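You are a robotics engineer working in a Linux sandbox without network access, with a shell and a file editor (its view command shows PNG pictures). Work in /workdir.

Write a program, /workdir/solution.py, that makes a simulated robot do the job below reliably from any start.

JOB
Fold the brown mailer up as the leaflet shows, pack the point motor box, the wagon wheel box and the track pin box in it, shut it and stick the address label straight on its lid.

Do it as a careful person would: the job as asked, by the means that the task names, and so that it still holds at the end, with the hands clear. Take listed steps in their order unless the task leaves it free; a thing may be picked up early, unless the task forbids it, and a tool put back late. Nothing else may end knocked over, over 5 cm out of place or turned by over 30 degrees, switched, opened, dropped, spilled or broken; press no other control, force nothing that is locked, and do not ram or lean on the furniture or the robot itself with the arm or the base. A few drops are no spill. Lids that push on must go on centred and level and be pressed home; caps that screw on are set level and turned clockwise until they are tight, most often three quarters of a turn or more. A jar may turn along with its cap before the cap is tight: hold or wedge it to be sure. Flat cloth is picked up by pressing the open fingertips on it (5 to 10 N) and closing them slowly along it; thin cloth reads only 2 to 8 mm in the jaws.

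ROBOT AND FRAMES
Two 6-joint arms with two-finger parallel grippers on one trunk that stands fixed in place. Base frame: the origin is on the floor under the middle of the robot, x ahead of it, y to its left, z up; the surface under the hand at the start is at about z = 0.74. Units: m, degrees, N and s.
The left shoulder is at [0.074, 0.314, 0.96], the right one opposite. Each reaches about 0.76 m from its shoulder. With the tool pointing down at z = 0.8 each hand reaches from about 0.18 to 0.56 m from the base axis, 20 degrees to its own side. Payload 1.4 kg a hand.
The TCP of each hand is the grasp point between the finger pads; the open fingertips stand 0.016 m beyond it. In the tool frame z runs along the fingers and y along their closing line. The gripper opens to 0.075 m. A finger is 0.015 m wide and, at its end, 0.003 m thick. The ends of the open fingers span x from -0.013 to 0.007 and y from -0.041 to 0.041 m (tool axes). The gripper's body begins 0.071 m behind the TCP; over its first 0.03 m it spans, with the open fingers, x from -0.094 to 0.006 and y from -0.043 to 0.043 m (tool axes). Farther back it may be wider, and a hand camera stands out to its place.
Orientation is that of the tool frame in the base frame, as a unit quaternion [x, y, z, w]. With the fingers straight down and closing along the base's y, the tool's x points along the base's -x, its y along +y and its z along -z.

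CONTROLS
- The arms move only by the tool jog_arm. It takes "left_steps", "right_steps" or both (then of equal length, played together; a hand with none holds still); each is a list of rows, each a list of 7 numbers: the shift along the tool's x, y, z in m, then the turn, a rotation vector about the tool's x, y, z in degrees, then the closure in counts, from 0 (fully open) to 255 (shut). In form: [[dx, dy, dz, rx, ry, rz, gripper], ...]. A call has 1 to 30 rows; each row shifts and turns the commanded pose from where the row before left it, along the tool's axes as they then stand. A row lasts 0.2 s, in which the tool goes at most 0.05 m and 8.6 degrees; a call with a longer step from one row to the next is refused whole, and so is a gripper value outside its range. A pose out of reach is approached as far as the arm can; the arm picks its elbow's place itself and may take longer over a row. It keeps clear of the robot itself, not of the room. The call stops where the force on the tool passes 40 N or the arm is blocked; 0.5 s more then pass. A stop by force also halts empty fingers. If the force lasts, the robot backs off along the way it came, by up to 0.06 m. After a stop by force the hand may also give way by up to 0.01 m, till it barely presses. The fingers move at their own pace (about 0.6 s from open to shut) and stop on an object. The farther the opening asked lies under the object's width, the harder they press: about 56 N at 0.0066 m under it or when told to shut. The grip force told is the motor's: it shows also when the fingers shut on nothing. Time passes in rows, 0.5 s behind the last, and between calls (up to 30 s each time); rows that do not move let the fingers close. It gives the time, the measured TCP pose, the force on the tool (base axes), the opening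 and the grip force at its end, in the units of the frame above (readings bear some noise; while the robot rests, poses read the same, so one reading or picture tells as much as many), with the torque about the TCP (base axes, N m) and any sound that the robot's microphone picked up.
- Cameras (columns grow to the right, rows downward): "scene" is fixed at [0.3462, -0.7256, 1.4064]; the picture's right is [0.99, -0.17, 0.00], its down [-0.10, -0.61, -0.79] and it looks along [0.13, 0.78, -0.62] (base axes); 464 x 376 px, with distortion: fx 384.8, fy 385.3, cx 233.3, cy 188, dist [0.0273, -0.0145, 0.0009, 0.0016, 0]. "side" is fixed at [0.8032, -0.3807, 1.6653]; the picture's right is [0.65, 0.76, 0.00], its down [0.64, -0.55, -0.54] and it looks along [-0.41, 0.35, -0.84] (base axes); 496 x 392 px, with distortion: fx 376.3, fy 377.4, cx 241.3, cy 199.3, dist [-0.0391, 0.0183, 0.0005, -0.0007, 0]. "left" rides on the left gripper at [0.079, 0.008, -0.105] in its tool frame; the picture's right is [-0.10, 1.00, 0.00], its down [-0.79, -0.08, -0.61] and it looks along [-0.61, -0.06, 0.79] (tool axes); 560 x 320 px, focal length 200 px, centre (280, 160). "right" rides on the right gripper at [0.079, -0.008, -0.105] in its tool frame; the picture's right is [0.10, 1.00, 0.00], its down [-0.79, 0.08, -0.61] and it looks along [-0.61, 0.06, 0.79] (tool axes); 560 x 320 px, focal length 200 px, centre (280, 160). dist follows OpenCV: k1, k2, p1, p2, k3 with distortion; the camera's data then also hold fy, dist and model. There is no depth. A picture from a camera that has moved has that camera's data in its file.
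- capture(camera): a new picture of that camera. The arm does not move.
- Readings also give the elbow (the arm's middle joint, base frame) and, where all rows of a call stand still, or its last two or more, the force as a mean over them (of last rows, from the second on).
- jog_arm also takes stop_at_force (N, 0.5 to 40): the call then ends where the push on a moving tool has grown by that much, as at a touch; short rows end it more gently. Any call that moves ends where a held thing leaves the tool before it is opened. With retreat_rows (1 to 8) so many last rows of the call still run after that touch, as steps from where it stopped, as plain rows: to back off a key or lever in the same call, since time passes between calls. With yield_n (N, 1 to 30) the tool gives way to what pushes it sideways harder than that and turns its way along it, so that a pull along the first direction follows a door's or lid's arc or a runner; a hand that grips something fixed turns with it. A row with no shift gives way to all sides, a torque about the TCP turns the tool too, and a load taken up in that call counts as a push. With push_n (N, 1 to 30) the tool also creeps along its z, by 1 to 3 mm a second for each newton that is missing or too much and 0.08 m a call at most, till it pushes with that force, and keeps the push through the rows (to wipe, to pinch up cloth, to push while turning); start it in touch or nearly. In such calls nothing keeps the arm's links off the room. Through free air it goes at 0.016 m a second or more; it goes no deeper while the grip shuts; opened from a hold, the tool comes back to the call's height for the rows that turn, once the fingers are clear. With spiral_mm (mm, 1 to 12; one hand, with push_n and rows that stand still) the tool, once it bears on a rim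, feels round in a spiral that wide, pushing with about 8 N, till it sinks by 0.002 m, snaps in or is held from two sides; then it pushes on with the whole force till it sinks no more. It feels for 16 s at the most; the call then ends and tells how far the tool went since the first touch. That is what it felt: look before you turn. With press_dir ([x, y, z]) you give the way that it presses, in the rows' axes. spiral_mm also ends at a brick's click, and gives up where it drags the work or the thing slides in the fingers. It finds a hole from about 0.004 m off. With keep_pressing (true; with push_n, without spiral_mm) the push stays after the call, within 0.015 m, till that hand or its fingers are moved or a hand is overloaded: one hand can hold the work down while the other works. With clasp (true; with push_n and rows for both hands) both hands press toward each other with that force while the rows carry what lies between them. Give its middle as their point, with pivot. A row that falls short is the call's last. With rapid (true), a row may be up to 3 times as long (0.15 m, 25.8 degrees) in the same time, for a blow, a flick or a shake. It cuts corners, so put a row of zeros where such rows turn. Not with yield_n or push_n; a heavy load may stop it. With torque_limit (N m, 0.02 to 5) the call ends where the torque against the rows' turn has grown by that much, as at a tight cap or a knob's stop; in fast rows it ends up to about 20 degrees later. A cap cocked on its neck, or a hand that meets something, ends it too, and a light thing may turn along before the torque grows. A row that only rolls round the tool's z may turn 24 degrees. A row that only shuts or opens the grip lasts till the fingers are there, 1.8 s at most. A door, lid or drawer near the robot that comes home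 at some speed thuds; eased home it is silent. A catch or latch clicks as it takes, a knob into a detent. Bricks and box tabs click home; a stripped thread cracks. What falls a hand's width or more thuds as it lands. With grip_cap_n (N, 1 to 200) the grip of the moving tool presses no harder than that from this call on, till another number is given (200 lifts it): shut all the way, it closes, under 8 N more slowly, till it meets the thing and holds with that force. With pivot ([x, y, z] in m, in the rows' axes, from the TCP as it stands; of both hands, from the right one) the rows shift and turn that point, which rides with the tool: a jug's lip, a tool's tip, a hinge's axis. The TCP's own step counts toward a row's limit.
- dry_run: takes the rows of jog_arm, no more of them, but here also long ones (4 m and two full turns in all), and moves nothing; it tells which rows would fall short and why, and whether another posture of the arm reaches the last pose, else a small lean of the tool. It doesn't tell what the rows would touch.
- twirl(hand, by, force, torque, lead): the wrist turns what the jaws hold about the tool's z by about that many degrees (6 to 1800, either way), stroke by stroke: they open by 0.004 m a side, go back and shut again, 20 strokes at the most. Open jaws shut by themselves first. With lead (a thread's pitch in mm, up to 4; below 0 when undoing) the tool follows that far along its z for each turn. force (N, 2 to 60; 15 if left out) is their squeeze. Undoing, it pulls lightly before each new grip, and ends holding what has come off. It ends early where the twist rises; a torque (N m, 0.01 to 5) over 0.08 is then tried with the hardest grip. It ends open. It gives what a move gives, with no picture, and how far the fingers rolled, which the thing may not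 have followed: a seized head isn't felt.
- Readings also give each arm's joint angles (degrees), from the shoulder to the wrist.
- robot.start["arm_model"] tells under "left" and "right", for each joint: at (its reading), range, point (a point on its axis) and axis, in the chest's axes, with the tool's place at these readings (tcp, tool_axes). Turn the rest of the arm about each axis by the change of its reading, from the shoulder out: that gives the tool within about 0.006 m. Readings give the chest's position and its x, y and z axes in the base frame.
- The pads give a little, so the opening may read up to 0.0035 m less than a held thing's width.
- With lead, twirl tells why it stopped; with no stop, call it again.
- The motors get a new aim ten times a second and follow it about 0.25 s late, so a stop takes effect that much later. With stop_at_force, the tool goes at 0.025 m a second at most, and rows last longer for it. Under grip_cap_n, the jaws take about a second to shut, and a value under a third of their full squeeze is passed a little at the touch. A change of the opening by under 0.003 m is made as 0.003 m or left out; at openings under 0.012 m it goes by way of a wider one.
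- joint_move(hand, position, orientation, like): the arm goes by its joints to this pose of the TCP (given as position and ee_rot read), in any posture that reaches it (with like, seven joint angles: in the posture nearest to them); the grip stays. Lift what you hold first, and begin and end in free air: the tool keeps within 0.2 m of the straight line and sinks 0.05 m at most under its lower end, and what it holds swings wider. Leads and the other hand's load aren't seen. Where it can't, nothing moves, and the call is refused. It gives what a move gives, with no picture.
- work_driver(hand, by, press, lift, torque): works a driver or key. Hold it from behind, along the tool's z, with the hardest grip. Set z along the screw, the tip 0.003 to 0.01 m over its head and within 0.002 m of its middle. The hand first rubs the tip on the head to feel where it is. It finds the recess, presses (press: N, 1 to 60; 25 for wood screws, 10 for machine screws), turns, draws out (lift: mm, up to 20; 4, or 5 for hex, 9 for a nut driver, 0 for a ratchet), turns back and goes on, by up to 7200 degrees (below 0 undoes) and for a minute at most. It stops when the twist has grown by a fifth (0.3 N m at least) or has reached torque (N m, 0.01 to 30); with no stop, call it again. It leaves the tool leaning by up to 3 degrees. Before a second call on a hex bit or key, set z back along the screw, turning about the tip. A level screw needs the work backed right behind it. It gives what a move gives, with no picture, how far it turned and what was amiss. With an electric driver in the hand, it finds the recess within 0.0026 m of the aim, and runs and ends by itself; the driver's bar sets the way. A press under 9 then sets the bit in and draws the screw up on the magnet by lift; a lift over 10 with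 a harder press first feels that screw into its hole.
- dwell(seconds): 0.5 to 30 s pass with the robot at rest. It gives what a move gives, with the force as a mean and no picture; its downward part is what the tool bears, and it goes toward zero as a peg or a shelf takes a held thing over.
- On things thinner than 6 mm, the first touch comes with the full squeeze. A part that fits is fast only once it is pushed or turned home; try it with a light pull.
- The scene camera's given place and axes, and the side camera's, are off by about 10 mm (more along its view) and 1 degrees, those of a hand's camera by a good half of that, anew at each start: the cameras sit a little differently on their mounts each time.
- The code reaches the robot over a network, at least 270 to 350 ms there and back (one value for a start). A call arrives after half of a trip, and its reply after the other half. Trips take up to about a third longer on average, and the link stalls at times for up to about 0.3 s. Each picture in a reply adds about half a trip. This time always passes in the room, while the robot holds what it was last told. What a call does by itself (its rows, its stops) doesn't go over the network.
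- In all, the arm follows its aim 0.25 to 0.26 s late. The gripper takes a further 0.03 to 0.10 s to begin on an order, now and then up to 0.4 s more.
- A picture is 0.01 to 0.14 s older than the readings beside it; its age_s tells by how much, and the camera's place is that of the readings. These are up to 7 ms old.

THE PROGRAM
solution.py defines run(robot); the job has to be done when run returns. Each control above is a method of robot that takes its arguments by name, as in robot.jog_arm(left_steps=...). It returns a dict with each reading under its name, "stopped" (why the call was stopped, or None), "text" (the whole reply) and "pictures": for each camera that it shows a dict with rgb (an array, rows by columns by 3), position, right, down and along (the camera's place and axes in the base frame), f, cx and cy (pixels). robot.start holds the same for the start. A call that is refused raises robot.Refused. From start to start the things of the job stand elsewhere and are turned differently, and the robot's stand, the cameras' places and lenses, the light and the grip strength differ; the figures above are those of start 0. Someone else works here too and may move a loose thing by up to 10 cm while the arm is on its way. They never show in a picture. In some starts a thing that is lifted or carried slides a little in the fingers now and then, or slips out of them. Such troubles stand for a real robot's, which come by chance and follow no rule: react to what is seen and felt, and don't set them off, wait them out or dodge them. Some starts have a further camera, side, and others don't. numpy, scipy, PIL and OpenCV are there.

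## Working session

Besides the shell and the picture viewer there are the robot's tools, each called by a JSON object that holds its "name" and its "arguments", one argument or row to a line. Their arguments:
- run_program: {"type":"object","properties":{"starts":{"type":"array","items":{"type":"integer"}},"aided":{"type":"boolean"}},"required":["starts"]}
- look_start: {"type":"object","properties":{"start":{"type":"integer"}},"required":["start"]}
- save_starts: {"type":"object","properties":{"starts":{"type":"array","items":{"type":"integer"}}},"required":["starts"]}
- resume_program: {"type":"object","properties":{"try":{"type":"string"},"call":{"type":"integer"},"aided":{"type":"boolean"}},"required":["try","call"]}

Start 0 reads:
t: 0.0
left_position: [0.2905, 0.5648, 0.9573]
left_ee_rot: [-0.003, 1.0, 0.004, 0.0]
left_ft_force: [-0.2, 0.1, -0.2]
left_moment: [0.0, 0.0, -0.02]
left_gripper_width: 0.075
left_grasp_force: 0.1
left_joint angles: [-43.8, 24.1, 0.0, 80.4, 75.1, 90.4, -43.5]
left_elbow: [0.152, 0.3879, 1.2009]
right_position: [0.3253, -0.0789, 0.9571]
right_ee_rot: [-0.003, 1.0, 0.002, 0.003]
right_ft_force: [-1.0, -1.1, -0.4]
right_moment: [0.0, -0.01, -0.02]
right_gripper_width: 0.075
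right_grasp_force: 0.1
right_joint angles: [35.6, 23.8, 0.0, 80.8, 75.0, 90.0, 35.3]
right_elbow: [0.1629, -0.226, 1.201]
chest position: [0.0, -0.0, 0.96]
chest axes: [[1.0, 0.0004, 0.0], [-0.0004, 1.0, 0.0], [0.0, 0.0, 1.0]]
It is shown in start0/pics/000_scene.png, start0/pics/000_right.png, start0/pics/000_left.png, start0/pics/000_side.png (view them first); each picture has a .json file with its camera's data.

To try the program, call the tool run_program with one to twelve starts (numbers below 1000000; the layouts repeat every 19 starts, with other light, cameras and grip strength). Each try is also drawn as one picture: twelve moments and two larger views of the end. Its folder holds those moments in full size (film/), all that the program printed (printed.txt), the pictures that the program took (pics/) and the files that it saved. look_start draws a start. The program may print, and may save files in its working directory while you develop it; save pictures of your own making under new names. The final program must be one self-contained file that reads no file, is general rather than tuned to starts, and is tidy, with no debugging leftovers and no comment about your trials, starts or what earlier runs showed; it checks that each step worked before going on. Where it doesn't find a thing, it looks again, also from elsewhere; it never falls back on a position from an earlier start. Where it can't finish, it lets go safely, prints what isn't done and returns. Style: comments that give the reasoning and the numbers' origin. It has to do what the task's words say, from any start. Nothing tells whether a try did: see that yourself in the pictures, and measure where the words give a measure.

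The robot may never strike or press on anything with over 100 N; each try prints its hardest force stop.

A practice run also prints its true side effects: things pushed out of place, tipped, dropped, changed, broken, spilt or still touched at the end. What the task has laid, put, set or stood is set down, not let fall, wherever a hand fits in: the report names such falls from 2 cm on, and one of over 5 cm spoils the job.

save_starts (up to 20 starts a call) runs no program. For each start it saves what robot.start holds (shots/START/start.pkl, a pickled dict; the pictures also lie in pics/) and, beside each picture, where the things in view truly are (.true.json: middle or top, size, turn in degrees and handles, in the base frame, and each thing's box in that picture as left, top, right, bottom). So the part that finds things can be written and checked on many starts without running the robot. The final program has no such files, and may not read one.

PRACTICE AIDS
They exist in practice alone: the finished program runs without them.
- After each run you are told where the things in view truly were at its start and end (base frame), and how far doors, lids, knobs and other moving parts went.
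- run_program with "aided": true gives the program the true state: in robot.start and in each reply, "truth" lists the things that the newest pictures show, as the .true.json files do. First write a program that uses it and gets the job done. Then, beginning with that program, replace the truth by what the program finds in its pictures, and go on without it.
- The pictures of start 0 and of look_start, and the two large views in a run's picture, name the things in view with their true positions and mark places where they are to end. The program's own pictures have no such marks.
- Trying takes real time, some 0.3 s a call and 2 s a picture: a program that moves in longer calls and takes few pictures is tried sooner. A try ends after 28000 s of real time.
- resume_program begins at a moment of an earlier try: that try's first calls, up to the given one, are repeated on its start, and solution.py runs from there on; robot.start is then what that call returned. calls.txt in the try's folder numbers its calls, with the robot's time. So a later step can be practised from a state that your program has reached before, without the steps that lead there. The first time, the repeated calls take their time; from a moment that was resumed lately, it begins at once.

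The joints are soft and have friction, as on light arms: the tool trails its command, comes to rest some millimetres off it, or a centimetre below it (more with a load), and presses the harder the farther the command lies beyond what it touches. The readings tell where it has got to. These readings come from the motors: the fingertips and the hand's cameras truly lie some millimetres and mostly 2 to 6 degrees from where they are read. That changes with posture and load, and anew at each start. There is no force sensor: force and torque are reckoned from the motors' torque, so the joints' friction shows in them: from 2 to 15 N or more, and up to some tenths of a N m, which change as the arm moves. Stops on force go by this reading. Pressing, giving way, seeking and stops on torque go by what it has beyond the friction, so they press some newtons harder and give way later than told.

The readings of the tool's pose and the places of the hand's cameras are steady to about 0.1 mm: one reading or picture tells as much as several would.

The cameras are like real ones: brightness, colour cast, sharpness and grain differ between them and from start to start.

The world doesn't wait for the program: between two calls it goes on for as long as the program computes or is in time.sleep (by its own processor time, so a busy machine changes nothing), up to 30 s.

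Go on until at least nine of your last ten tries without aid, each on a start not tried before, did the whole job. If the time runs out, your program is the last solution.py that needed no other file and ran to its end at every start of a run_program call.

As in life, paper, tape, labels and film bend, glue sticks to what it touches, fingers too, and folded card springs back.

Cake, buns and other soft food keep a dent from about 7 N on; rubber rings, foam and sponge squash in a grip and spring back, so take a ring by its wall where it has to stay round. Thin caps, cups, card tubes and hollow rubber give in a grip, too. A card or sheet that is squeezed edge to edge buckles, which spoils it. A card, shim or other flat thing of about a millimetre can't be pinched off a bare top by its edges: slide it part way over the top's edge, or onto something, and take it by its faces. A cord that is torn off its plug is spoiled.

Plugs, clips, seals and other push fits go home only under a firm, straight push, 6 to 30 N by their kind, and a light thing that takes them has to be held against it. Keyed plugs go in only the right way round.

```bash
cd /workdir; ls -laR . | head -60; for f in start0/pics/*.json; do echo $f; cat $f; echo; done; nproc; free -g; python3 -V
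```

```text
.:
total 16
drwxr-xr-x  4 agent agent 4096 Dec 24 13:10 .
drwxr-xr-x 22 root  root  4096 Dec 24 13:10 ..
drwxr-xr-x  2 agent agent 4096 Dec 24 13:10 pics
drwxr-xr-x  3 agent agent 4096 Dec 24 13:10 start0

./pics:
total 8
drwxr-xr-x 2 agent agent 4096 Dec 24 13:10 .
drwxr-xr-x 4 agent agent 4096 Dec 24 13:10 ..

./start0:
total 12
drwxr-xr-x 3 agent agent 4096 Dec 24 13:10 .
drwxr-xr-x 4 agent agent 4096 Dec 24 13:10 ..
drwxr-xr-x 2 agent agent 4096 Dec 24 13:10 pics

./start0/pics:
total 1052
drwxr-xr-x 2 agent agent   4096 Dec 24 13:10 .
drwxr-xr-x 3 agent agent   4096 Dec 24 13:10 ..
-rw-r--r-- 1 agent agent    198 Jan  1  1970 000_left.json
-rw-r--r-- 1 agent agent 222175 Jan  1  1970 000_left.png
-rw-r--r-- 1 agent agent    199 Jan  1  1970 000_right.json
-rw-r--r-- 1 agent agent 223568 Jan  1  1970 000_right.png
-rw-r--r-- 1 agent agent    277 Jan  1  1970 000_scene.json
-rw-r--r-- 1 agent agent 283742 Jan  1  1970 000_scene.png
-rw-r--r-- 1 agent agent    277 Jan  1  1970 000_side.json
-rw-r--r-- 1 agent agent 312866 Jan  1  1970 000_side.png
start0/pics/000_left.json
{"position": [0.2112, 0.5715, 1.0614], "right": [0.094, 0.9955, 0.0098], "down": [0.7879, -0.0805, 0.6105], "along": [0.6084, -0.0498, -0.7921], "f": 200.0, "cx": 280.0, "cy": 160.0, "age_s": 0.035}
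start0/pics/000_right.json
{"position": [0.2465, -0.0871, 1.0622], "right": [-0.1023, 0.9947, 0.0032], "down": [0.7835, 0.0785, 0.6164], "along": [0.6129, 0.0655, -0.7874], "f": 200.0, "cx": 280.0, "cy": 160.0, "age_s": 0.042}
start0/pics/000_scene.json
{"position": [0.3462, -0.7256, 1.4064], "right": [0.9862, -0.1653, 0.0], "down": [-0.1017, -0.6071, -0.7881], "along": [0.1303, 0.7772, -0.6156], "f": 384.8, "cx": 233.3, "cy": 188.0, "fy": 385.3, "dist": [0.0273, -0.0145, 0.0009, 0.0016, 0], "model": "radial", "age_s": 0.079}
start0/pics/000_side.json
{"position": [0.8032, -0.3807, 1.6653], "right": [0.6471, 0.7624, 0.0], "down": [0.6438, -0.5465, -0.5356], "along": [-0.4083, 0.3466, -0.8445], "f": 376.3, "cx": 241.3, "cy": 199.3, "fy": 377.4, "dist": [-0.0391, 0.0183, 0.0005, -0.0007, 0], "model": "radial", "age_s": 0.099}
2
               total        used        free      shared  buff/cache   available
Mem:               3           0           3           0           0           3
Swap:              0           0           0
Python 3.13.15
```

View /workdir/start0/pics/000_scene.png

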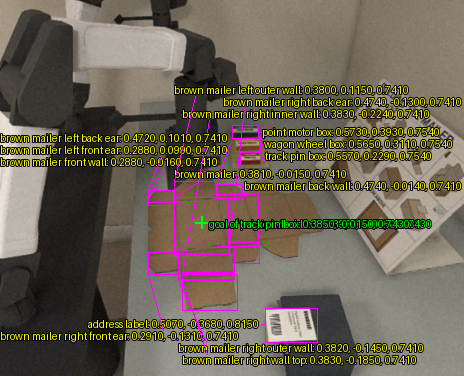

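View /workdir/start0/pics/000_side.png

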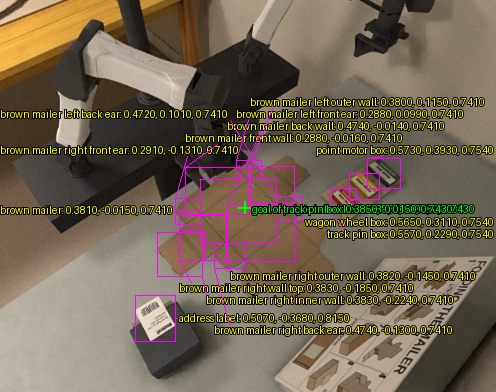

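View /workdir/start0/pics/000_left.png

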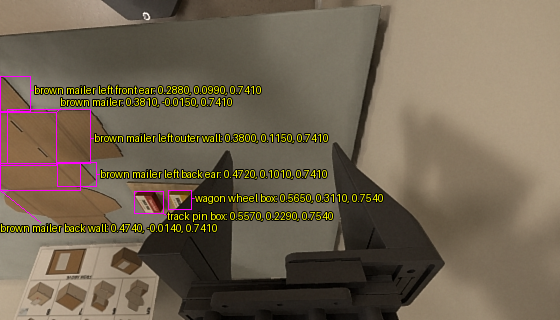

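View /workdir/start0/pics/000_right.png

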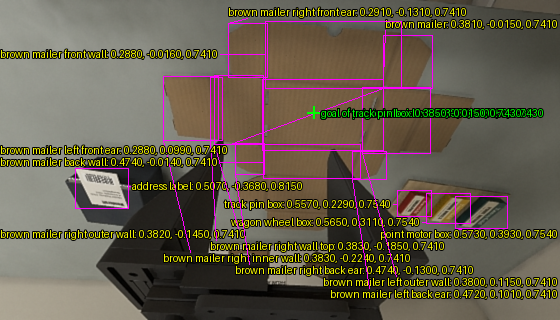

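{"name": "save_starts", "arguments": {
  "starts": [0,1,2,3,4,5,6,7,8,9,10,11,12,13,14,15,16,17,18]
}}

```text
shots/0: start.pkl, pics/000_scene.true.json, pics/000_right.true.json, pics/000_left.true.json, pics/000_side.true.json
shots/1: start.pkl, pics/000_scene.true.json, pics/000_right.true.json, pics/000_left.true.json, pics/000_side.true.json
shots/2: start.pkl, pics/000_scene.true.json, pics/000_right.true.json, pics/000_left.true.json, pics/000_side.true.json
shots/3: start.pkl, pics/000_scene.true.json, pics/000_right.true.json, pics/000_left.true.json, pics/000_side.true.json
shots/4: start.pkl, pics/000_scene.true.json, pics/000_right.true.json, pics/000_left.true.json, pics/000_side.true.json
shots/5: start.pkl, pics/000_scene.true.json, pics/000_right.true.json, pics/000_left.true.json, pics/000_side.true.json
shots/6: start.pkl, pics/000_scene.true.json, pics/000_right.true.json, pics/000_left.true.json, pics/000_side.true.json
shots/7: start.pkl, pics/000_scene.true.json, pics/000_right.true.json, pics/000_left.true.json, pics/000_side.true.json
shots/8: start.pkl, pics/000_scene.true.json, pics/000_right.true.json, pics/000_left.true.json, pics/000_side.true.json
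shots/9: start.pkl, pics/000_scene.true.json, pics/000_right.true.json, pics/000_left.true.json, pics/000_side.true.json
shots/10: start.pkl, pics/000_scene.true.json, pics/000_right.true.json, pics/000_left.true.json, pics/000_side.true.json
shots/11: start.pkl, pics/000_scene.true.json, pics/000_right.true.json, pics/000_left.true.json, pics/000_side.true.json
shots/12: start.pkl, pics/000_scene.true.json, pics/000_right.true.json, pics/000_left.true.json, pics/000_side.true.json
shots/13: start.pkl, pics/000_scene.true.json, pics/000_right.true.json, pics/000_left.true.json, pics/000_side.true.json
shots/14: start.pkl, pics/000_scene.true.json, pics/000_right.true.json, pics/000_left.true.json, pics/000_side.true.json
shots/15: start.pkl, pics/000_scene.true.json, pics/000_right.true.json, pics/000_left.true.json, pics/000_side.true.json
shots/16: start.pkl, pics/000_scene.true.json, pics/000_right.true.json, pics/000_left.true.json, pics/000_side.true.json
shots/17: start.pkl, pics/000_scene.true.json, pics/000_right.true.json, pics/000_left.true.json, pics/000_side.true.json
shots/18: start.pkl, pics/000_scene.true.json, pics/000_right.true.json, pics/000_left.true.json, pics/000_side.true.json
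```

```bash
cd /workdir; ls -R shots/0; cat shots/0/pics/000_scene.true.json; echo; python3 -c "
import pickle
d=pickle.load(open('shots/0/start.pkl','rb'))
for k,v in d.items():
    if k=='pictures':
        for c,p in v.items(): print(c,{a:(b if a!='rgb' else b.shape) for a,b in p.items()})
    else: print(k,':',v)
"; pip list 2>/dev/null
```

```text
shots/0:
pics
start.pkl

shots/0/pics:
000_left.json
000_left.png
000_left.true.json
000_right.json
000_right.png
000_right.true.json
000_scene.json
000_scene.png
000_scene.true.json
000_side.json
000_side.png
000_side.true.json
{"time_s": 0.0, "things": [{"name": "brown mailer", "centre": [0.381, -0.015, 0.741], "size": [0.186, 0.113, 0.003], "yaw": -89.0, "tilt": 0, "foot_top_z": [0.74, 0.743], "box": [174, 197, 228, 254]}, {"name": "point motor box", "centre": [0.573, 0.393, 0.754], "size": [0.085, 0.05, 0.017], "yaw": -5.0, "tilt": 0, "foot_top_z": [0.746, 0.763], "box": [232, 125, 258, 138]}, {"name": "brown mailer inside", "top": [0.385, -0.015, 0.743], "size": [0.142, 0.086], "yaw": -89.0}, {"name": "wagon wheel box", "centre": [0.565, 0.311, 0.754], "size": [0.075, 0.045, 0.016], "yaw": -5.0, "tilt": 0, "foot_top_z": [0.746, 0.762], "box": [235, 138, 260, 151]}, {"name": "track pin box", "centre": [0.557, 0.229, 0.754], "size": [0.06, 0.04, 0.016], "yaw": -5.0, "tilt": 0, "foot_top_z": [0.746, 0.762], "box": [240, 152, 261, 165]}, {"name": "address label", "centre": [0.507, -0.368, 0.815], "size": [0.06, 0.08, 0.0], "yaw": -97.0, "tilt": 0, "foot_top_z": [0.814, 0.816], "box": [265, 308, 317, 342]}, {"name": "brown mailer right front ear", "centre": [0.291, -0.131, 0.741], "handles": [[0.295, -0.151, 0.741]], "moves": "turns", "axis": [-1.0, -0.01, 0.0], "pivot": [0.288, -0.106, 0.741], "now": -0.0, "shut_open":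 [90.0, 0.0], "box": [148, 252, 179, 274]}, {"name": "brown mailer front wall", "centre": [0.288, -0.016, 0.741], "moves": "turns", "axis": [-0.01, 1.0, 0.0], "pivot": [0.325, -0.016, 0.741], "now": 0.0, "shut_open": [90.0, 0.0], "box": [147, 202, 179, 257]}, {"name": "brown mailer right outer wall", "centre": [0.382, -0.145, 0.741], "moves": "turns", "axis": [-1.0, -0.01, 0.0], "pivot": [0.382, -0.109, 0.741], "now": -0.0, "shut_open": [90.0, 0.0], "box": [178, 247, 234, 279]}, {"name": "brown mailer right wall top", "centre": [0.383, -0.185, 0.741], "moves": "turns", "axis": [-1.0, -0.01, 0.0], "pivot": [0.383, -0.182, 0.741], "now": 0.0, "shut_open": [90.0, 0.0], "box": [182, 272, 233, 280]}, {"name": "brown mailer right inner wall", "centre": [0.383, -0.224, 0.741], "handles": [[0.383, -0.253, 0.741]], "moves": "turns", "axis": [-1.0, -0.01, 0.0], "pivot": [0.383, -0.188, 0.741], "now": 0.0, "shut_open": [90.0, 0.0], "box": [182, 274, 237, 310]}, {"name": "brown mailer right back ear", "centre": [0.474, -0.13, 0.741], "handles": [[0.47, -0.149, 0.741]], "moves": "turns", "axis": [-1.0, -0.01, 0.0], "pivot": [0.476, -0.104, 0.741], "now": 0.0, "shut_open": [90.0, 0.0], "box": [229, 242, 259, 263]}, {"name": "brown mailer back wall", "centre": [0.474, -0.014, 0.741], "moves": "turns", "axis": [0.01, -1.0, 0.0], "pivot": [0.438, -0.015, 0.741], "now": -0.0, "shut_open": [90.0, 0.0], "box": [217, 194, 258, 246]}, {"name": "brown mailer left front ear", "centre": [0.288, 0.099, 0.741], "handles": [[0.292, 0.118, 0.741]], "moves": "turns", "axis": [1.0, 0.01, 0.0], "pivot": [0.287, 0.074, 0.741], "now": -0.0, "shut_open": [90.0, 0.0], "box": [148, 190, 174, 205]}, {"name": "brown mailer left outer wall", "centre": [0.38, 0.115, 0.741], "moves": "turns", "axis": [1.0, 0.01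, 0.0], "pivot": [0.38, 0.078, 0.741], "now": -0.0, "shut_open": [90.0, 0.0], "box": [174, 181, 217, 201]}, {"name": "brown mailer left back ear", "centre": [0.472, 0.101, 0.741], "handles": [[0.468, 0.12, 0.741]], "moves": "turns", "axis": [1.0, 0.01, 0.0], "pivot": [0.474, 0.075, 0.741], "now": 0.0, "shut_open": [90.0, 0.0], "box": [216, 184, 242, 198]}]}
stopped : None
text : t: 0.0
left_position: [0.2905, 0.5648, 0.9573]
left_ee_rot: [-0.003, 1.0, 0.004, 0.0]
left_ft_force: [-0.2, 0.1, -0.2]
left_moment: [0.0, 0.0, -0.02]
left_gripper_width: 0.075
left_grasp_force: 0.1
left_joint angles: [-43.8, 24.1, 0.0, 80.4, 75.1, 90.4, -43.5]
left_elbow: [0.152, 0.3879, 1.2009]
right_position: [0.3253, -0.0789, 0.9571]
right_ee_rot: [-0.003, 1.0, 0.002, 0.003]
right_ft_force: [-1.0, -1.1, -0.4]
right_moment: [0.0, -0.01, -0.02]
right_gripper_width: 0.075
right_grasp_force: 0.1
right_joint angles: [35.6, 23.8, 0.0, 80.8, 75.0, 90.0, 35.3]
right_elbow: [0.1629, -0.226, 1.201]
chest position: [0.0, -0.0, 0.96]
chest axes: [[1.0, 0.0004, 0.0], [-0.0004, 1.0, 0.0], [0.0, 0.0, 1.0]]
t : 0.0
left_position : [0.2905, 0.5648, 0.9573]
left_ee_rot : [-0.003, 1.0, 0.004, 0.0]
left_ft_force : [-0.2, 0.1, -0.2]
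left_moment : [0.0, 0.0, -0.02]
left_gripper_width : 0.075
left_grasp_force : 0.1
left_joint angles : [-43.8, 24.1, 0.0, 80.4, 75.1, 90.4, -43.5]
left_elbow : [0.152, 0.3879, 1.2009]
right_position : [0.3253, -0.0789, 0.9571]
right_ee_rot : [-0.003, 1.0, 0.002, 0.003]
right_ft_force : [-1.0, -1.1, -0.4]
right_moment : [0.0, -0.01, -0.02]
right_gripper_width : 0.075
right_grasp_force : 0.1
right_joint angles : [35.6, 23.8, 0.0, 80.8, 75.0, 90.0, 35.3]
right_elbow : [0.1629, -0.226, 1.201]
chest position : [0.0, -0.0, 0.96]
chest axes : [[1.0, 0.0004, 0.0], [-0.0004, 1.0, 0.0], [0.0, 0.0, 1.0]]
scene {'position': array([ 0.3462, -0.7256,  1.4064]), 'right': array([ 0.9862, -0.1653,  0.    ]), 'down': array([-0.1017, -0.6071, -0.7881]), 'along': array([ 0.1303,  0.7772, -0.6156]), 'f': 384.8, 'cx': 233.3, 'cy': 188.0, 'fy': 385.3, 'dist': array([ 0.0273, -0.0145,  0.0009,  0.0016,  0.    ]), 'model': 'radial', 'age_s': 0.079, 'rgb': (376, 464, 3)}
right {'position': array([ 0.2465, -0.0871,  1.0622]), 'right': array([-0.1023,  0.9947,  0.0032]), 'down': array([0.7835, 0.0785, 0.6164]), 'along': array([ 0.6129,  0.0655, -0.7874]), 'f': 200.0, 'cx': 280.0, 'cy': 160.0, 'age_s': 0.042, 'rgb': (320, 560, 3)}
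left {'position': array([0.2112, 0.5715, 1.0614]), 'right': array([0.094 , 0.9955, 0.0098]), 'down': array([ 0.7879, -0.0805,  0.6105]), 'along': array([ 0.6084, -0.0498, -0.7921]), 'f': 200.0, 'cx': 280.0, 'cy': 160.0, 'age_s': 0.035, 'rgb': (320, 560, 3)}
side {'position': array([ 0.8032, -0.3807,  1.6653]), 'right': array([0.6471, 0.7624, 0.    ]), 'down': array([ 0.6438, -0.5465, -0.5356]), 'along': array([-0.4083,  0.3466, -0.8445]), 'f': 376.3, 'cx': 241.3, 'cy': 199.3, 'fy': 377.4, 'dist': array([-0.0391,  0.0183,  0.0005, -0.0007,  0.    ]), 'model': 'radial', 'age_s': 0.099, 'rgb': (392, 496, 3)}
arm_model : {'left': {'at': [-43.79, 24.1, 0.0, 80.45, 75.09, 90.4, -43.54], 'range': [[-148.0, 173.0], [-88.0, 118.0], [0.0, 0.0], [2.0, 175.0], [-88.0, 88.0], [2.0, 178.0], [-118.0, 118.0]], 'point': [[0.06, 0.3, -0.0409], [0.0745, 0.3138, 0.0], [0.0745, 0.3138, 0.0], [0.1523, 0.3884, 0.241], [0.3343, 0.563, 0.2375], [0.3632, 0.5906, 0.1638], [0.3346, 0.5636, 0.1282]], 'axis': [[0.0, 0.0, -1.0], [-0.692, 0.7219, 0.0], [0.0, 0.0, 0.0], [-0.692, 0.7219, 0.0], [-0.692, 0.7219, 0.0], [0.7219, 0.692, 0.0064], [0.0003, -0.0095, 1.0]], 'slides': [False, False, False, False, False, False, False], 'tcp': [0.2906, 0.5647, -0.0027], 'tool_axes': [[-1.0, -0.0044, 0.0002], [-0.0044, 0.9999, 0.0095], [-0.0003, 0.0095, -1.0]]}, 'right': {'at': [35.61, 23.83, 0.0, 80.81, 74.98, 90.03, 35.28], 'range': [[-148.0, 173.0], [-88.0, 118.0], [0.0, 0.0], [2.0, 175.0], [-88.0, 88.0], [2.0, 178.0], [-118.0, 118.0]], 'point': [[0.06, -0.3, -0.0409], [0.0762, -0.2883, 0.0], [0.0762, -0.2883, 0.0], [0.163, -0.2262, 0.2415], [0.368, -0.0794, 0.2376], [0.4006, -0.0561, 0.1639], [0.3687, -0.079, 0.1283]], 'axis': [[0.0, 0.0, 1.0], [-0.5822, 0.813, 0.0], [0.0, 0.0, 0.0], [-0.5822, 0.813, 0.0], [-0.5822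, 0.813, 0.0], [-0.813, -0.5822, -0.0067], [0.0058, 0.0034, -1.0]], 'slides': [False, False, False, False, False, False, False], 'tcp': [0.3254, -0.0788, -0.0029], 'tool_axes': [[-1.0, -0.0056, -0.0058], [-0.0056, 1.0, 0.0034], [0.0058, 0.0034, -1.0]]}}
```

```bash
cd /workdir; mkdir -p v; python3 -c "
import json,glob,pickle
for s in range(19):
    T={}
    for f in glob.glob(f'shots/{s}/pics/*.true.json'):
        for t in json.load(open(f))['things']: T[t['name']]=t
    print('---',s)
    for n,t in T.items():
        if 'size' in t: print('  ',n,t.get('centre',t.get('top')),t['size'],t['yaw'],t.get('foot_top_z'))
    print('   others',[n.replace('brown mailer ','') for n,t in T.items() if 'size' not in t])
    d=pickle.load(open(f'shots/{s}/start.pkl','rb'))
    print('  ',d['left_position'],d['right_position'],d['chest position'],list(d['pictures']), d['pictures']['scene']['position'])
"
python3 -c "
from PIL import Image
for c in ['scene','side','right','left']:
    im=Image.open(f'shots/0/pics/000_{c}.png'); im.resize((im.width*3,im.height*3),Image.LANCZOS).save(f'v/s0_{c}.png')
"
```

```text
--- 0
   brown mailer [0.381, -0.015, 0.741] [0.186, 0.113, 0.003] -89.0 [0.74, 0.743]
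   point motor box [0.573, 0.393, 0.754] [0.085, 0.05, 0.017] -5.0 [0.746, 0.763]
   brown mailer inside [0.385, -0.015, 0.743] [0.142, 0.086] -89.0 None
   wagon wheel box [0.565, 0.311, 0.754] [0.075, 0.045, 0.016] -5.0 [0.746, 0.762]
   track pin box [0.557, 0.229, 0.754] [0.06, 0.04, 0.016] -5.0 [0.746, 0.762]
   address label [0.507, -0.368, 0.815] [0.06, 0.08, 0.0] -97.0 [0.814, 0.816]
   others ['right front ear', 'front wall', 'right outer wall', 'right wall top', 'right inner wall', 'right back ear', 'back wall', 'left front ear', 'left outer wall', 'left back ear']
   [0.2905, 0.5648, 0.9573] [0.3253, -0.0789, 0.9571] [0.0, -0.0, 0.96] ['scene', 'right', 'left', 'side'] [ 0.3462 -0.7256  1.4064]
--- 1
   brown mailer [0.28, 0.033, 0.741] [0.186, 0.113, 0.003] -68.0 [0.74, 0.743]
   point motor box [0.299, 0.508, 0.754] [0.085, 0.05, 0.017] 14.0 [0.746, 0.763]
   brown mailer inside [0.284, 0.034, 0.743] [0.142, 0.086] -68.0 None
   wagon wheel box [0.318, 0.429, 0.754] [0.075, 0.045, 0.016] 14.0 [0.746, 0.762]
   track pin box [0.338, 0.349, 0.754] [0.06, 0.04, 0.016] 14.0 [0.746, 0.762]
   address label [0.411, -0.299, 0.815] [0.06, 0.08, 0.0] -113.0 [0.814, 0.816]
   order board [0.318, 0.431, 0.743] [0.11, 0.24, 0.006] 14.0 [0.74, 0.746]
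   others ['front wall', 'back wall', 'right outer wall', 'right front ear', 'left inner wall', 'left outer wall', 'left front ear', 'right back ear', 'right wall top']
   [0.2819, 0.3441, 0.9563] [0.2724, -0.0036, 0.9575] [-0.0001, 0.0001, 0.96] ['scene', 'right', 'left', 'side'] [ 0.8556 -0.4146  1.553 ]
--- 2
   brown mailer [0.381, -0.021, 0.741] [0.186, 0.113, 0.003] -90.0 [0.74, 0.743]
   point motor box [0.488, 0.444, 0.754] [0.085, 0.05, 0.017] -35.0 [0.746, 0.763]
   brown mailer inside [0.385, -0.021, 0.743] [0.142, 0.086] -90.0 None
   wagon wheel box [0.441, 0.376, 0.754] [0.075, 0.045, 0.016] -35.0 [0.746, 0.762]
   track pin box [0.394, 0.309, 0.754] [0.06, 0.04, 0.016] -35.0 [0.746, 0.762]
   address label [0.452, -0.401, 0.815] [0.06, 0.08, 0.0] -81.0 [0.814, 0.816]
   label feeder [0.494, -0.394, 0.777] [0.12, 0.118, 0.075] -81.0 [0.74, 0.815]
   order board [0.442, 0.378, 0.743] [0.11, 0.24, 0.006] -35.0 [0.74, 0.746]
   others ['left inner wall', 'left wall top', 'left outer wall', 'left front ear', 'left back ear', 'right inner wall', 'front wall', 'right wall top']
   [0.3345, 0.2092, 0.9568] [0.2918, -0.4137, 0.9567] [-0.0001, 0.0, 0.9601] ['scene', 'right', 'left', 'side'] [ 0.6152 -0.6876  1.5148]
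--- 3
   brown mailer [0.43, -0.065, 0.741] [0.186, 0.113, 0.003] -92.0 [0.74, 0.743]
   point motor box [0.617, 0.411, 0.754] [0.085, 0.05, 0.017] 9.0 [0.746, 0.763]
   brown mailer inside [0.434, -0.065, 0.743] [0.142, 0.086] -92.0 None
   wagon wheel box [0.631, 0.33, 0.754] [0.075, 0.045, 0.016] 9.0 [0.746, 0.762]
   track pin box [0.644, 0.249, 0.754] [0.06, 0.04, 0.016] 9.0 [0.746, 0.762]
   address label [0.527, -0.446, 0.815] [0.06, 0.08, 0.0] -95.0 [0.814, 0.816]
   others ['right front ear', 'front wall', 'right outer wall', 'right wall top', 'right inner wall', 'left front ear', 'right back ear', 'back wall', 'left outer wall', 'left wall top']
   [0.3043, 0.5473, 0.9568] [0.3079, -0.1291, 0.9791] [-0.0002, -0.0001, 0.9602] ['scene', 'right', 'left', 'side'] [ 0.2018 -0.7366  1.4564]
--- 4
   brown mailer [0.418, -0.017, 0.741] [0.186, 0.113, 0.003] -97.0 [0.74, 0.743]
   point motor box [0.698, 0.307, 0.754] [0.085, 0.05, 0.017] -145.0 [0.746, 0.763]
   brown mailer inside [0.422, -0.017, 0.743] [0.142, 0.086] -97.0 None
   wagon wheel box [0.651, 0.374, 0.754] [0.075, 0.045, 0.016] -145.0 [0.746, 0.762]
   track pin box [0.604, 0.441, 0.754] [0.06, 0.04, 0.016] -145.0 [0.746, 0.762]
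   address label [0.53, -0.363, 0.815] [0.06, 0.08, 0.0] -89.0 [0.814, 0.816]
   others ['right front ear', 'right outer wall', 'front wall', 'right wall top', 'right inner wall', 'right back ear', 'back wall', 'left front ear', 'left outer wall', 'right lid wing']
   [0.2804, 0.5709, 0.9577] [0.3207, -0.0949, 0.9573] [0.0001, -0.0, 0.96] ['scene', 'right', 'left', 'side'] [0.1122 0.5103 1.6889]
--- 5
   brown mailer [0.361, -0.071, 0.741] [0.186, 0.113, 0.003] -117.0 [0.74, 0.743]
   point motor box [0.461, 0.304, 0.754] [0.085, 0.05, 0.017] 51.0 [0.746, 0.763]
   brown mailer inside [0.365, -0.072, 0.743] [0.142, 0.086] -117.0 None
   wagon wheel box [0.525, 0.252, 0.754] [0.075, 0.045, 0.016] 51.0 [0.746, 0.762]
   track pin box [0.588, 0.2, 0.754] [0.06, 0.04, 0.016] 51.0 [0.746, 0.762]
   address label [0.44, -0.477, 0.815] [0.06, 0.08, 0.0] -58.0 [0.814, 0.816]
   others ['right outer wall', 'right wall top', 'right front ear', 'right back ear', 'right inner wall', 'front wall', 'back wall', 'right lid wing', 'lid', 'left front ear']
   [0.2567, 0.466, 0.9937] [0.3041, -0.1383, 1.0046] [0.0001, -0.0002, 0.96] ['scene', 'right', 'left', 'side'] [ 0.2915 -0.804   1.5357]
--- 6
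   brown mailer [0.265, -0.067, 0.741] [0.186, 0.113, 0.003] -111.0 [0.74, 0.743]
   point motor box [0.327, 0.282, 0.754] [0.085, 0.05, 0.017] 124.0 [0.746, 0.763]
   brown mailer inside [0.269, -0.068, 0.743] [0.142, 0.086] -111.0 None
   wagon wheel box [0.395, 0.328, 0.754] [0.075, 0.045, 0.016] 124.0 [0.746, 0.762]
   track pin box [0.463, 0.374, 0.754] [0.06, 0.04, 0.016] 124.0 [0.746, 0.762]
   address label [0.375, -0.424, 0.815] [0.06, 0.08, 0.0] -68.0 [0.814, 0.816]
   order board [0.393, 0.327, 0.743] [0.11, 0.24, 0.006] 124.0 [0.74, 0.746]
   others ['front wall', 'back wall', 'left inner wall', 'left outer wall', 'left wall top', 'right outer wall', 'left front ear', 'left back ear', 'right front ear']
   [0.3258, 0.2234, 0.9566] [0.2679, -0.0582, 0.9568] [0.0, -0.0001, 0.9598] ['scene', 'right', 'left', 'side'] [ 0.5043 -0.6216  1.59  ]
--- 7
   brown mailer [0.294, 0.077, 0.741] [0.186, 0.113, 0.003] -78.0 [0.74, 0.743]
   point motor box [0.357, 0.486, 0.754] [0.085, 0.05, 0.017] 73.0 [0.746, 0.763]
   brown mailer inside [0.298, 0.078, 0.743] [0.142, 0.086] -78.0 None
   wagon wheel box [0.435, 0.462, 0.754] [0.075, 0.045, 0.016] 73.0 [0.746, 0.762]
   track pin box [0.513, 0.438, 0.754] [0.06, 0.04, 0.016] 73.0 [0.746, 0.762]
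   address label [0.438, -0.267, 0.815] [0.06, 0.08, 0.0] -120.0 [0.814, 0.816]
   others ['front wall', 'left inner wall', 'right front ear', 'right outer wall', 'left wall top', 'back wall', 'right wall top', 'left front ear', 'left back ear', 'right back ear']
   [0.3125, 0.3503, 0.9565] [0.2701, 0.0387, 0.9572] [0.0001, -0.0001, 0.9601] ['scene', 'right', 'left', 'side'] [ 0.8356 -1.233   1.7942]
--- 8
   brown mailer [0.436, 0.028, 0.741] [0.186, 0.113, 0.003] -93.0 [0.74, 0.743]
   point motor box [0.53, 0.508, 0.754] [0.085, 0.05, 0.017] -21.0 [0.746, 0.763]
   brown mailer inside [0.44, 0.028, 0.743] [0.142, 0.086] -93.0 None
   wagon wheel box [0.501, 0.432, 0.754] [0.075, 0.045, 0.016] -21.0 [0.746, 0.762]
   track pin box [0.472, 0.355, 0.754] [0.06, 0.04, 0.016] -21.0 [0.746, 0.762]
   address label [0.488, -0.339, 0.815] [0.06, 0.08, 0.0] -86.0 [0.814, 0.816]
   order board [0.502, 0.434, 0.743] [0.11, 0.24, 0.006] -21.0 [0.74, 0.746]
   label feeder [0.531, -0.336, 0.777] [0.12, 0.118, 0.075] -86.0 [0.74, 0.815]
   others ['left inner wall', 'left front ear', 'left wall top', 'left outer wall', 'left back ear', 'front wall', 'right inner wall', 'back wall']
   [0.3371, 0.271, 0.9567] [0.2998, -0.3948, 1.0002] [-0.0001, 0.0001, 0.9599] ['scene', 'right', 'left', 'side'] [ 0.2916 -0.559   1.5988]
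--- 9
   brown mailer [0.331, -0.071, 0.741] [0.186, 0.113, 0.003] -98.0 [0.74, 0.743]
   point motor box [0.609, 0.331, 0.754] [0.085, 0.05, 0.017] -46.0 [0.746, 0.763]
   brown mailer inside [0.335, -0.072, 0.743] [0.142, 0.086] -98.0 None
   wagon wheel box [0.55, 0.273, 0.754] [0.075, 0.045, 0.016] -46.0 [0.746, 0.762]
   track pin box [0.492, 0.216, 0.754] [0.06, 0.04, 0.016] -46.0 [0.746, 0.762]
   address label [0.418, -0.453, 0.815] [0.06, 0.08, 0.0] -86.0 [0.814, 0.816]
   others ['right outer wall', 'front wall', 'right front ear', 'right wall top', 'right back ear', 'back wall', 'right inner wall', 'left front ear', 'left outer wall', 'left back ear']
   [0.3151, 0.5362, 0.9566] [0.3046, -0.1332, 0.9967] [-0.0, 0.0, 0.96] ['scene', 'right', 'left', 'side'] [ 0.8504 -0.4321  1.6399]
--- 10
   brown mailer [0.404, -0.066, 0.741] [0.186, 0.113, 0.003] -109.0 [0.74, 0.743]
   point motor box [0.59, 0.319, 0.754] [0.085, 0.05, 0.017] 55.0 [0.746, 0.763]
   brown mailer inside [0.408, -0.067, 0.743] [0.142, 0.086] -109.0 None
   wagon wheel box [0.656, 0.272, 0.754] [0.075, 0.045, 0.016] 55.0 [0.746, 0.762]
   track pin box [0.723, 0.224, 0.754] [0.06, 0.04, 0.016] 55.0 [0.746, 0.762]
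   address label [0.527, -0.417, 0.815] [0.06, 0.08, 0.0] -69.0 [0.814, 0.816]
   label feeder [0.567, -0.401, 0.777] [0.12, 0.118, 0.075] -69.0 [0.74, 0.815]
   others ['right inner wall', 'right wall top', 'right outer wall', 'right front ear', 'right back ear', 'right lid wing']
   [0.2525, 0.4746, 0.957] [0.2682, -0.449, 0.9843] [-0.0001, -0.0, 0.9602] ['scene', 'right', 'left', 'side'] [ 0.2557 -0.5868  1.64  ]
--- 11
   brown mailer [0.279, -0.02, 0.741] [0.186, 0.113, 0.003] -74.0 [0.74, 0.743]
   point motor box [0.524, 0.347, 0.754] [0.085, 0.05, 0.017] -83.0 [0.746, 0.763]
   brown mailer inside [0.282, -0.019, 0.743] [0.142, 0.086] -74.0 None
   wagon wheel box [0.443, 0.337, 0.754] [0.075, 0.045, 0.016] -83.0 [0.746, 0.762]
   track pin box [0.361, 0.328, 0.754] [0.06, 0.04, 0.016] -83.0 [0.746, 0.762]
   address label [0.382, -0.382, 0.815] [0.06, 0.08, 0.0] -94.0 [0.814, 0.816]
   others ['front wall', 'back wall', 'right outer wall', 'right front ear', 'left outer wall', 'right back ear', 'left front ear', 'right wall top', 'left back ear', 'left wall top']
   [0.2195, 0.5004, 1.0005] [0.2721, -0.032, 0.9566] [0.0001, 0.0001, 0.9601] ['scene', 'right', 'left', 'side'] [ 0.3561 -0.5662  1.6846]
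--- 12
   brown mailer [0.387, -0.019, 0.741] [0.186, 0.113, 0.003] -96.0 [0.74, 0.743]
   point motor box [0.513, 0.348, 0.754] [0.085, 0.05, 0.017] 99.0 [0.746, 0.763]
   brown mailer inside [0.391, -0.019, 0.743] [0.142, 0.086] -96.0 None
   wagon wheel box [0.594, 0.36, 0.754] [0.075, 0.045, 0.016] 99.0 [0.746, 0.762]
   track pin box [0.675, 0.372, 0.754] [0.06, 0.04, 0.016] 99.0 [0.746, 0.762]
   address label [0.5, -0.393, 0.815] [0.06, 0.08, 0.0] -67.0 [0.814, 0.816]
   label feeder [0.54, -0.376, 0.777] [0.12, 0.118, 0.075] -67.0 [0.74, 0.815]
   others ['right inner wall', 'right wall top', 'right outer wall', 'right front ear', 'right back ear', 'left inner wall']
   [0.228, 0.4943, 1.0099] [0.287, -0.4231, 0.9901] [-0.0001, -0.0, 0.9599] ['scene', 'right', 'left', 'side'] [ 0.1659 -0.5516  1.6238]
--- 13
   brown mailer [0.427, -0.017, 0.741] [0.186, 0.113, 0.003] -85.0 [0.74, 0.743]
   point motor box [0.391, 0.358, 0.754] [0.085, 0.05, 0.017] 107.0 [0.746, 0.763]
   brown mailer inside [0.431, -0.017, 0.743] [0.142, 0.086] -85.0 None
   wagon wheel box [0.469, 0.382, 0.754] [0.075, 0.045, 0.016] 107.0 [0.746, 0.762]
   track pin box [0.548, 0.406, 0.754] [0.06, 0.04, 0.016] 107.0 [0.746, 0.762]
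   address label [0.546, -0.371, 0.815] [0.06, 0.08, 0.0] -90.0 [0.814, 0.816]
   label feeder [0.589, -0.371, 0.777] [0.12, 0.118, 0.075] -90.0 [0.74, 0.815]
   order board [0.468, 0.382, 0.743] [0.11, 0.24, 0.006] 107.0 [0.74, 0.746]
   others ['right inner wall', 'right wall top', 'right front ear', 'right outer wall', 'right back ear', 'front wall', 'left inner wall']
   [0.2202, 0.5005, 1.0178] [0.2909, -0.4145, 0.9527] [0.0001, -0.0, 0.9598] ['scene', 'right', 'left', 'side'] [ 0.2775 -0.5543  1.6539]
--- 14
   brown mailer [0.249, -0.017, 0.741] [0.186, 0.113, 0.003] -102.0 [0.74, 0.743]
   point motor box [0.435, 0.436, 0.754] [0.085, 0.05, 0.017] 2.0 [0.746, 0.763]
   brown mailer inside [0.253, -0.018, 0.743] [0.142, 0.086] -102.0 None
   wagon wheel box [0.439, 0.354, 0.754] [0.075, 0.045, 0.016] 2.0 [0.746, 0.762]
   track pin box [0.442, 0.272, 0.754] [0.06, 0.04, 0.016] 2.0 [0.746, 0.762]
   address label [0.357, -0.433, 0.815] [0.06, 0.08, 0.0] -68.0 [0.814, 0.816]
   others ['back wall', 'left inner wall', 'right back ear', 'left wall top', 'lid', 'right lid wing', 'left outer wall', 'right outer wall', 'left back ear', 'right wall top']
   [0.3274, 0.2218, 0.9565] [0.3266, -0.0756, 0.9569] [-0.0001, -0.0001, 0.96] ['scene', 'right', 'left', 'side'] [ 0.1906 -0.6582  1.5876]
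--- 15
   brown mailer [0.261, -0.016, 0.741] [0.186, 0.113, 0.003] -83.0 [0.74, 0.743]
   point motor box [0.244, 0.361, 0.754] [0.085, 0.05, 0.017] 97.0 [0.746, 0.763]
   brown mailer inside [0.265, -0.015, 0.743] [0.142, 0.086] -83.0 None
   wagon wheel box [0.325, 0.37, 0.754] [0.075, 0.045, 0.016] 97.0 [0.746, 0.762]
   track pin box [0.407, 0.38, 0.754] [0.06, 0.04, 0.016] 97.0 [0.746, 0.762]
   address label [0.364, -0.367, 0.815] [0.06, 0.08, 0.0] -69.0 [0.814, 0.816]
   label feeder [0.404, -0.351, 0.777] [0.12, 0.118, 0.075] -69.0 [0.74, 0.815]
   order board [0.323, 0.37, 0.743] [0.11, 0.24, 0.006] 97.0 [0.74, 0.746]
   others ['left inner wall', 'right inner wall', 'left wall top', 'left back ear', 'right wall top', 'left outer wall', 'left lid wing', 'right outer wall']
   [0.3216, 0.3129, 0.9569] [0.3003, -0.3911, 0.9535] [-0.0001, 0.0, 0.96] ['scene', 'right', 'left', 'side'] [ 0.6898 -0.5324  1.5899]
--- 16
   brown mailer [0.25, 0.027, 0.741] [0.186, 0.113, 0.003] -73.0 [0.74, 0.743]
   point motor box [0.386, 0.494, 0.754] [0.085, 0.05, 0.017] -22.0 [0.746, 0.763]
   brown mailer inside [0.254, 0.028, 0.743] [0.142, 0.086] -73.0 None
   wagon wheel box [0.355, 0.419, 0.754] [0.075, 0.045, 0.016] -22.0 [0.746, 0.762]
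   track pin box [0.324, 0.343, 0.754] [0.06, 0.04, 0.016] -22.0 [0.746, 0.762]
   address label [0.4, -0.355, 0.815] [0.06, 0.08, 0.0] -96.0 [0.814, 0.816]
   others ['back wall', 'right outer wall', 'right back ear', 'front wall', 'right front ear', 'right wall top', 'left outer wall', 'left back ear', 'lid', 'right inner wall']
   [0.2567, 0.2997, 1.0117] [0.2746, -0.0014, 0.9567] [0.0001, -0.0, 0.9601] ['scene', 'right', 'left', 'side'] [ 0.7223 -0.9839  1.5567]
--- 17
   brown mailer [0.442, -0.122, 0.741] [0.186, 0.113, 0.003] -106.0 [0.74, 0.743]
   point motor box [0.484, 0.228, 0.754] [0.085, 0.05, 0.017] 111.0 [0.746, 0.763]
   brown mailer inside [0.446, -0.123, 0.743] [0.142, 0.086] -106.0 None
   wagon wheel box [0.56, 0.258, 0.754] [0.075, 0.045, 0.016] 111.0 [0.746, 0.762]
   track pin box [0.636, 0.288, 0.754] [0.06, 0.04, 0.016] 111.0 [0.746, 0.762]
   address label [0.525, -0.422, 0.815] [0.06, 0.08, 0.0] -117.0 [0.814, 0.816]
   others ['right front ear', 'front wall', 'right outer wall', 'right wall top', 'right inner wall', 'right back ear', 'back wall', 'left front ear', 'left outer wall', 'left back ear']
   [0.262, 0.464, 0.9567] [0.3538, -0.1735, 0.957] [-0.0, -0.0, 0.9598] ['scene', 'right', 'left', 'side'] [-0.1614 -1.2849  1.8367]
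--- 18
   brown mailer [0.308, 0.026, 0.741] [0.186, 0.113, 0.003] -89.0 [0.74, 0.743]
   point motor box [0.353, 0.404, 0.754] [0.085, 0.05, 0.017] 99.0 [0.746, 0.763]
   brown mailer inside [0.312, 0.026, 0.743] [0.142, 0.086] -89.0 None
   wagon wheel box [0.434, 0.416, 0.754] [0.075, 0.045, 0.016] 99.0 [0.746, 0.762]
   track pin box [0.515, 0.428, 0.754] [0.06, 0.04, 0.016] 99.0 [0.746, 0.762]
   address label [0.415, -0.319, 0.815] [0.06, 0.08, 0.0] -116.0 [0.814, 0.816]
   others ['front wall', 'right front ear', 'right outer wall', 'right wall top', 'back wall', 'right back ear', 'left front ear', 'right inner wall', 'left outer wall', 'left back ear']
   [0.2299, 0.6053, 0.9568] [0.2724, -0.0212, 0.9569] [-0.0, -0.0001, 0.9599] ['scene', 'right', 'left', 'side'] [ 0.7322 -0.4564  1.6187]
```

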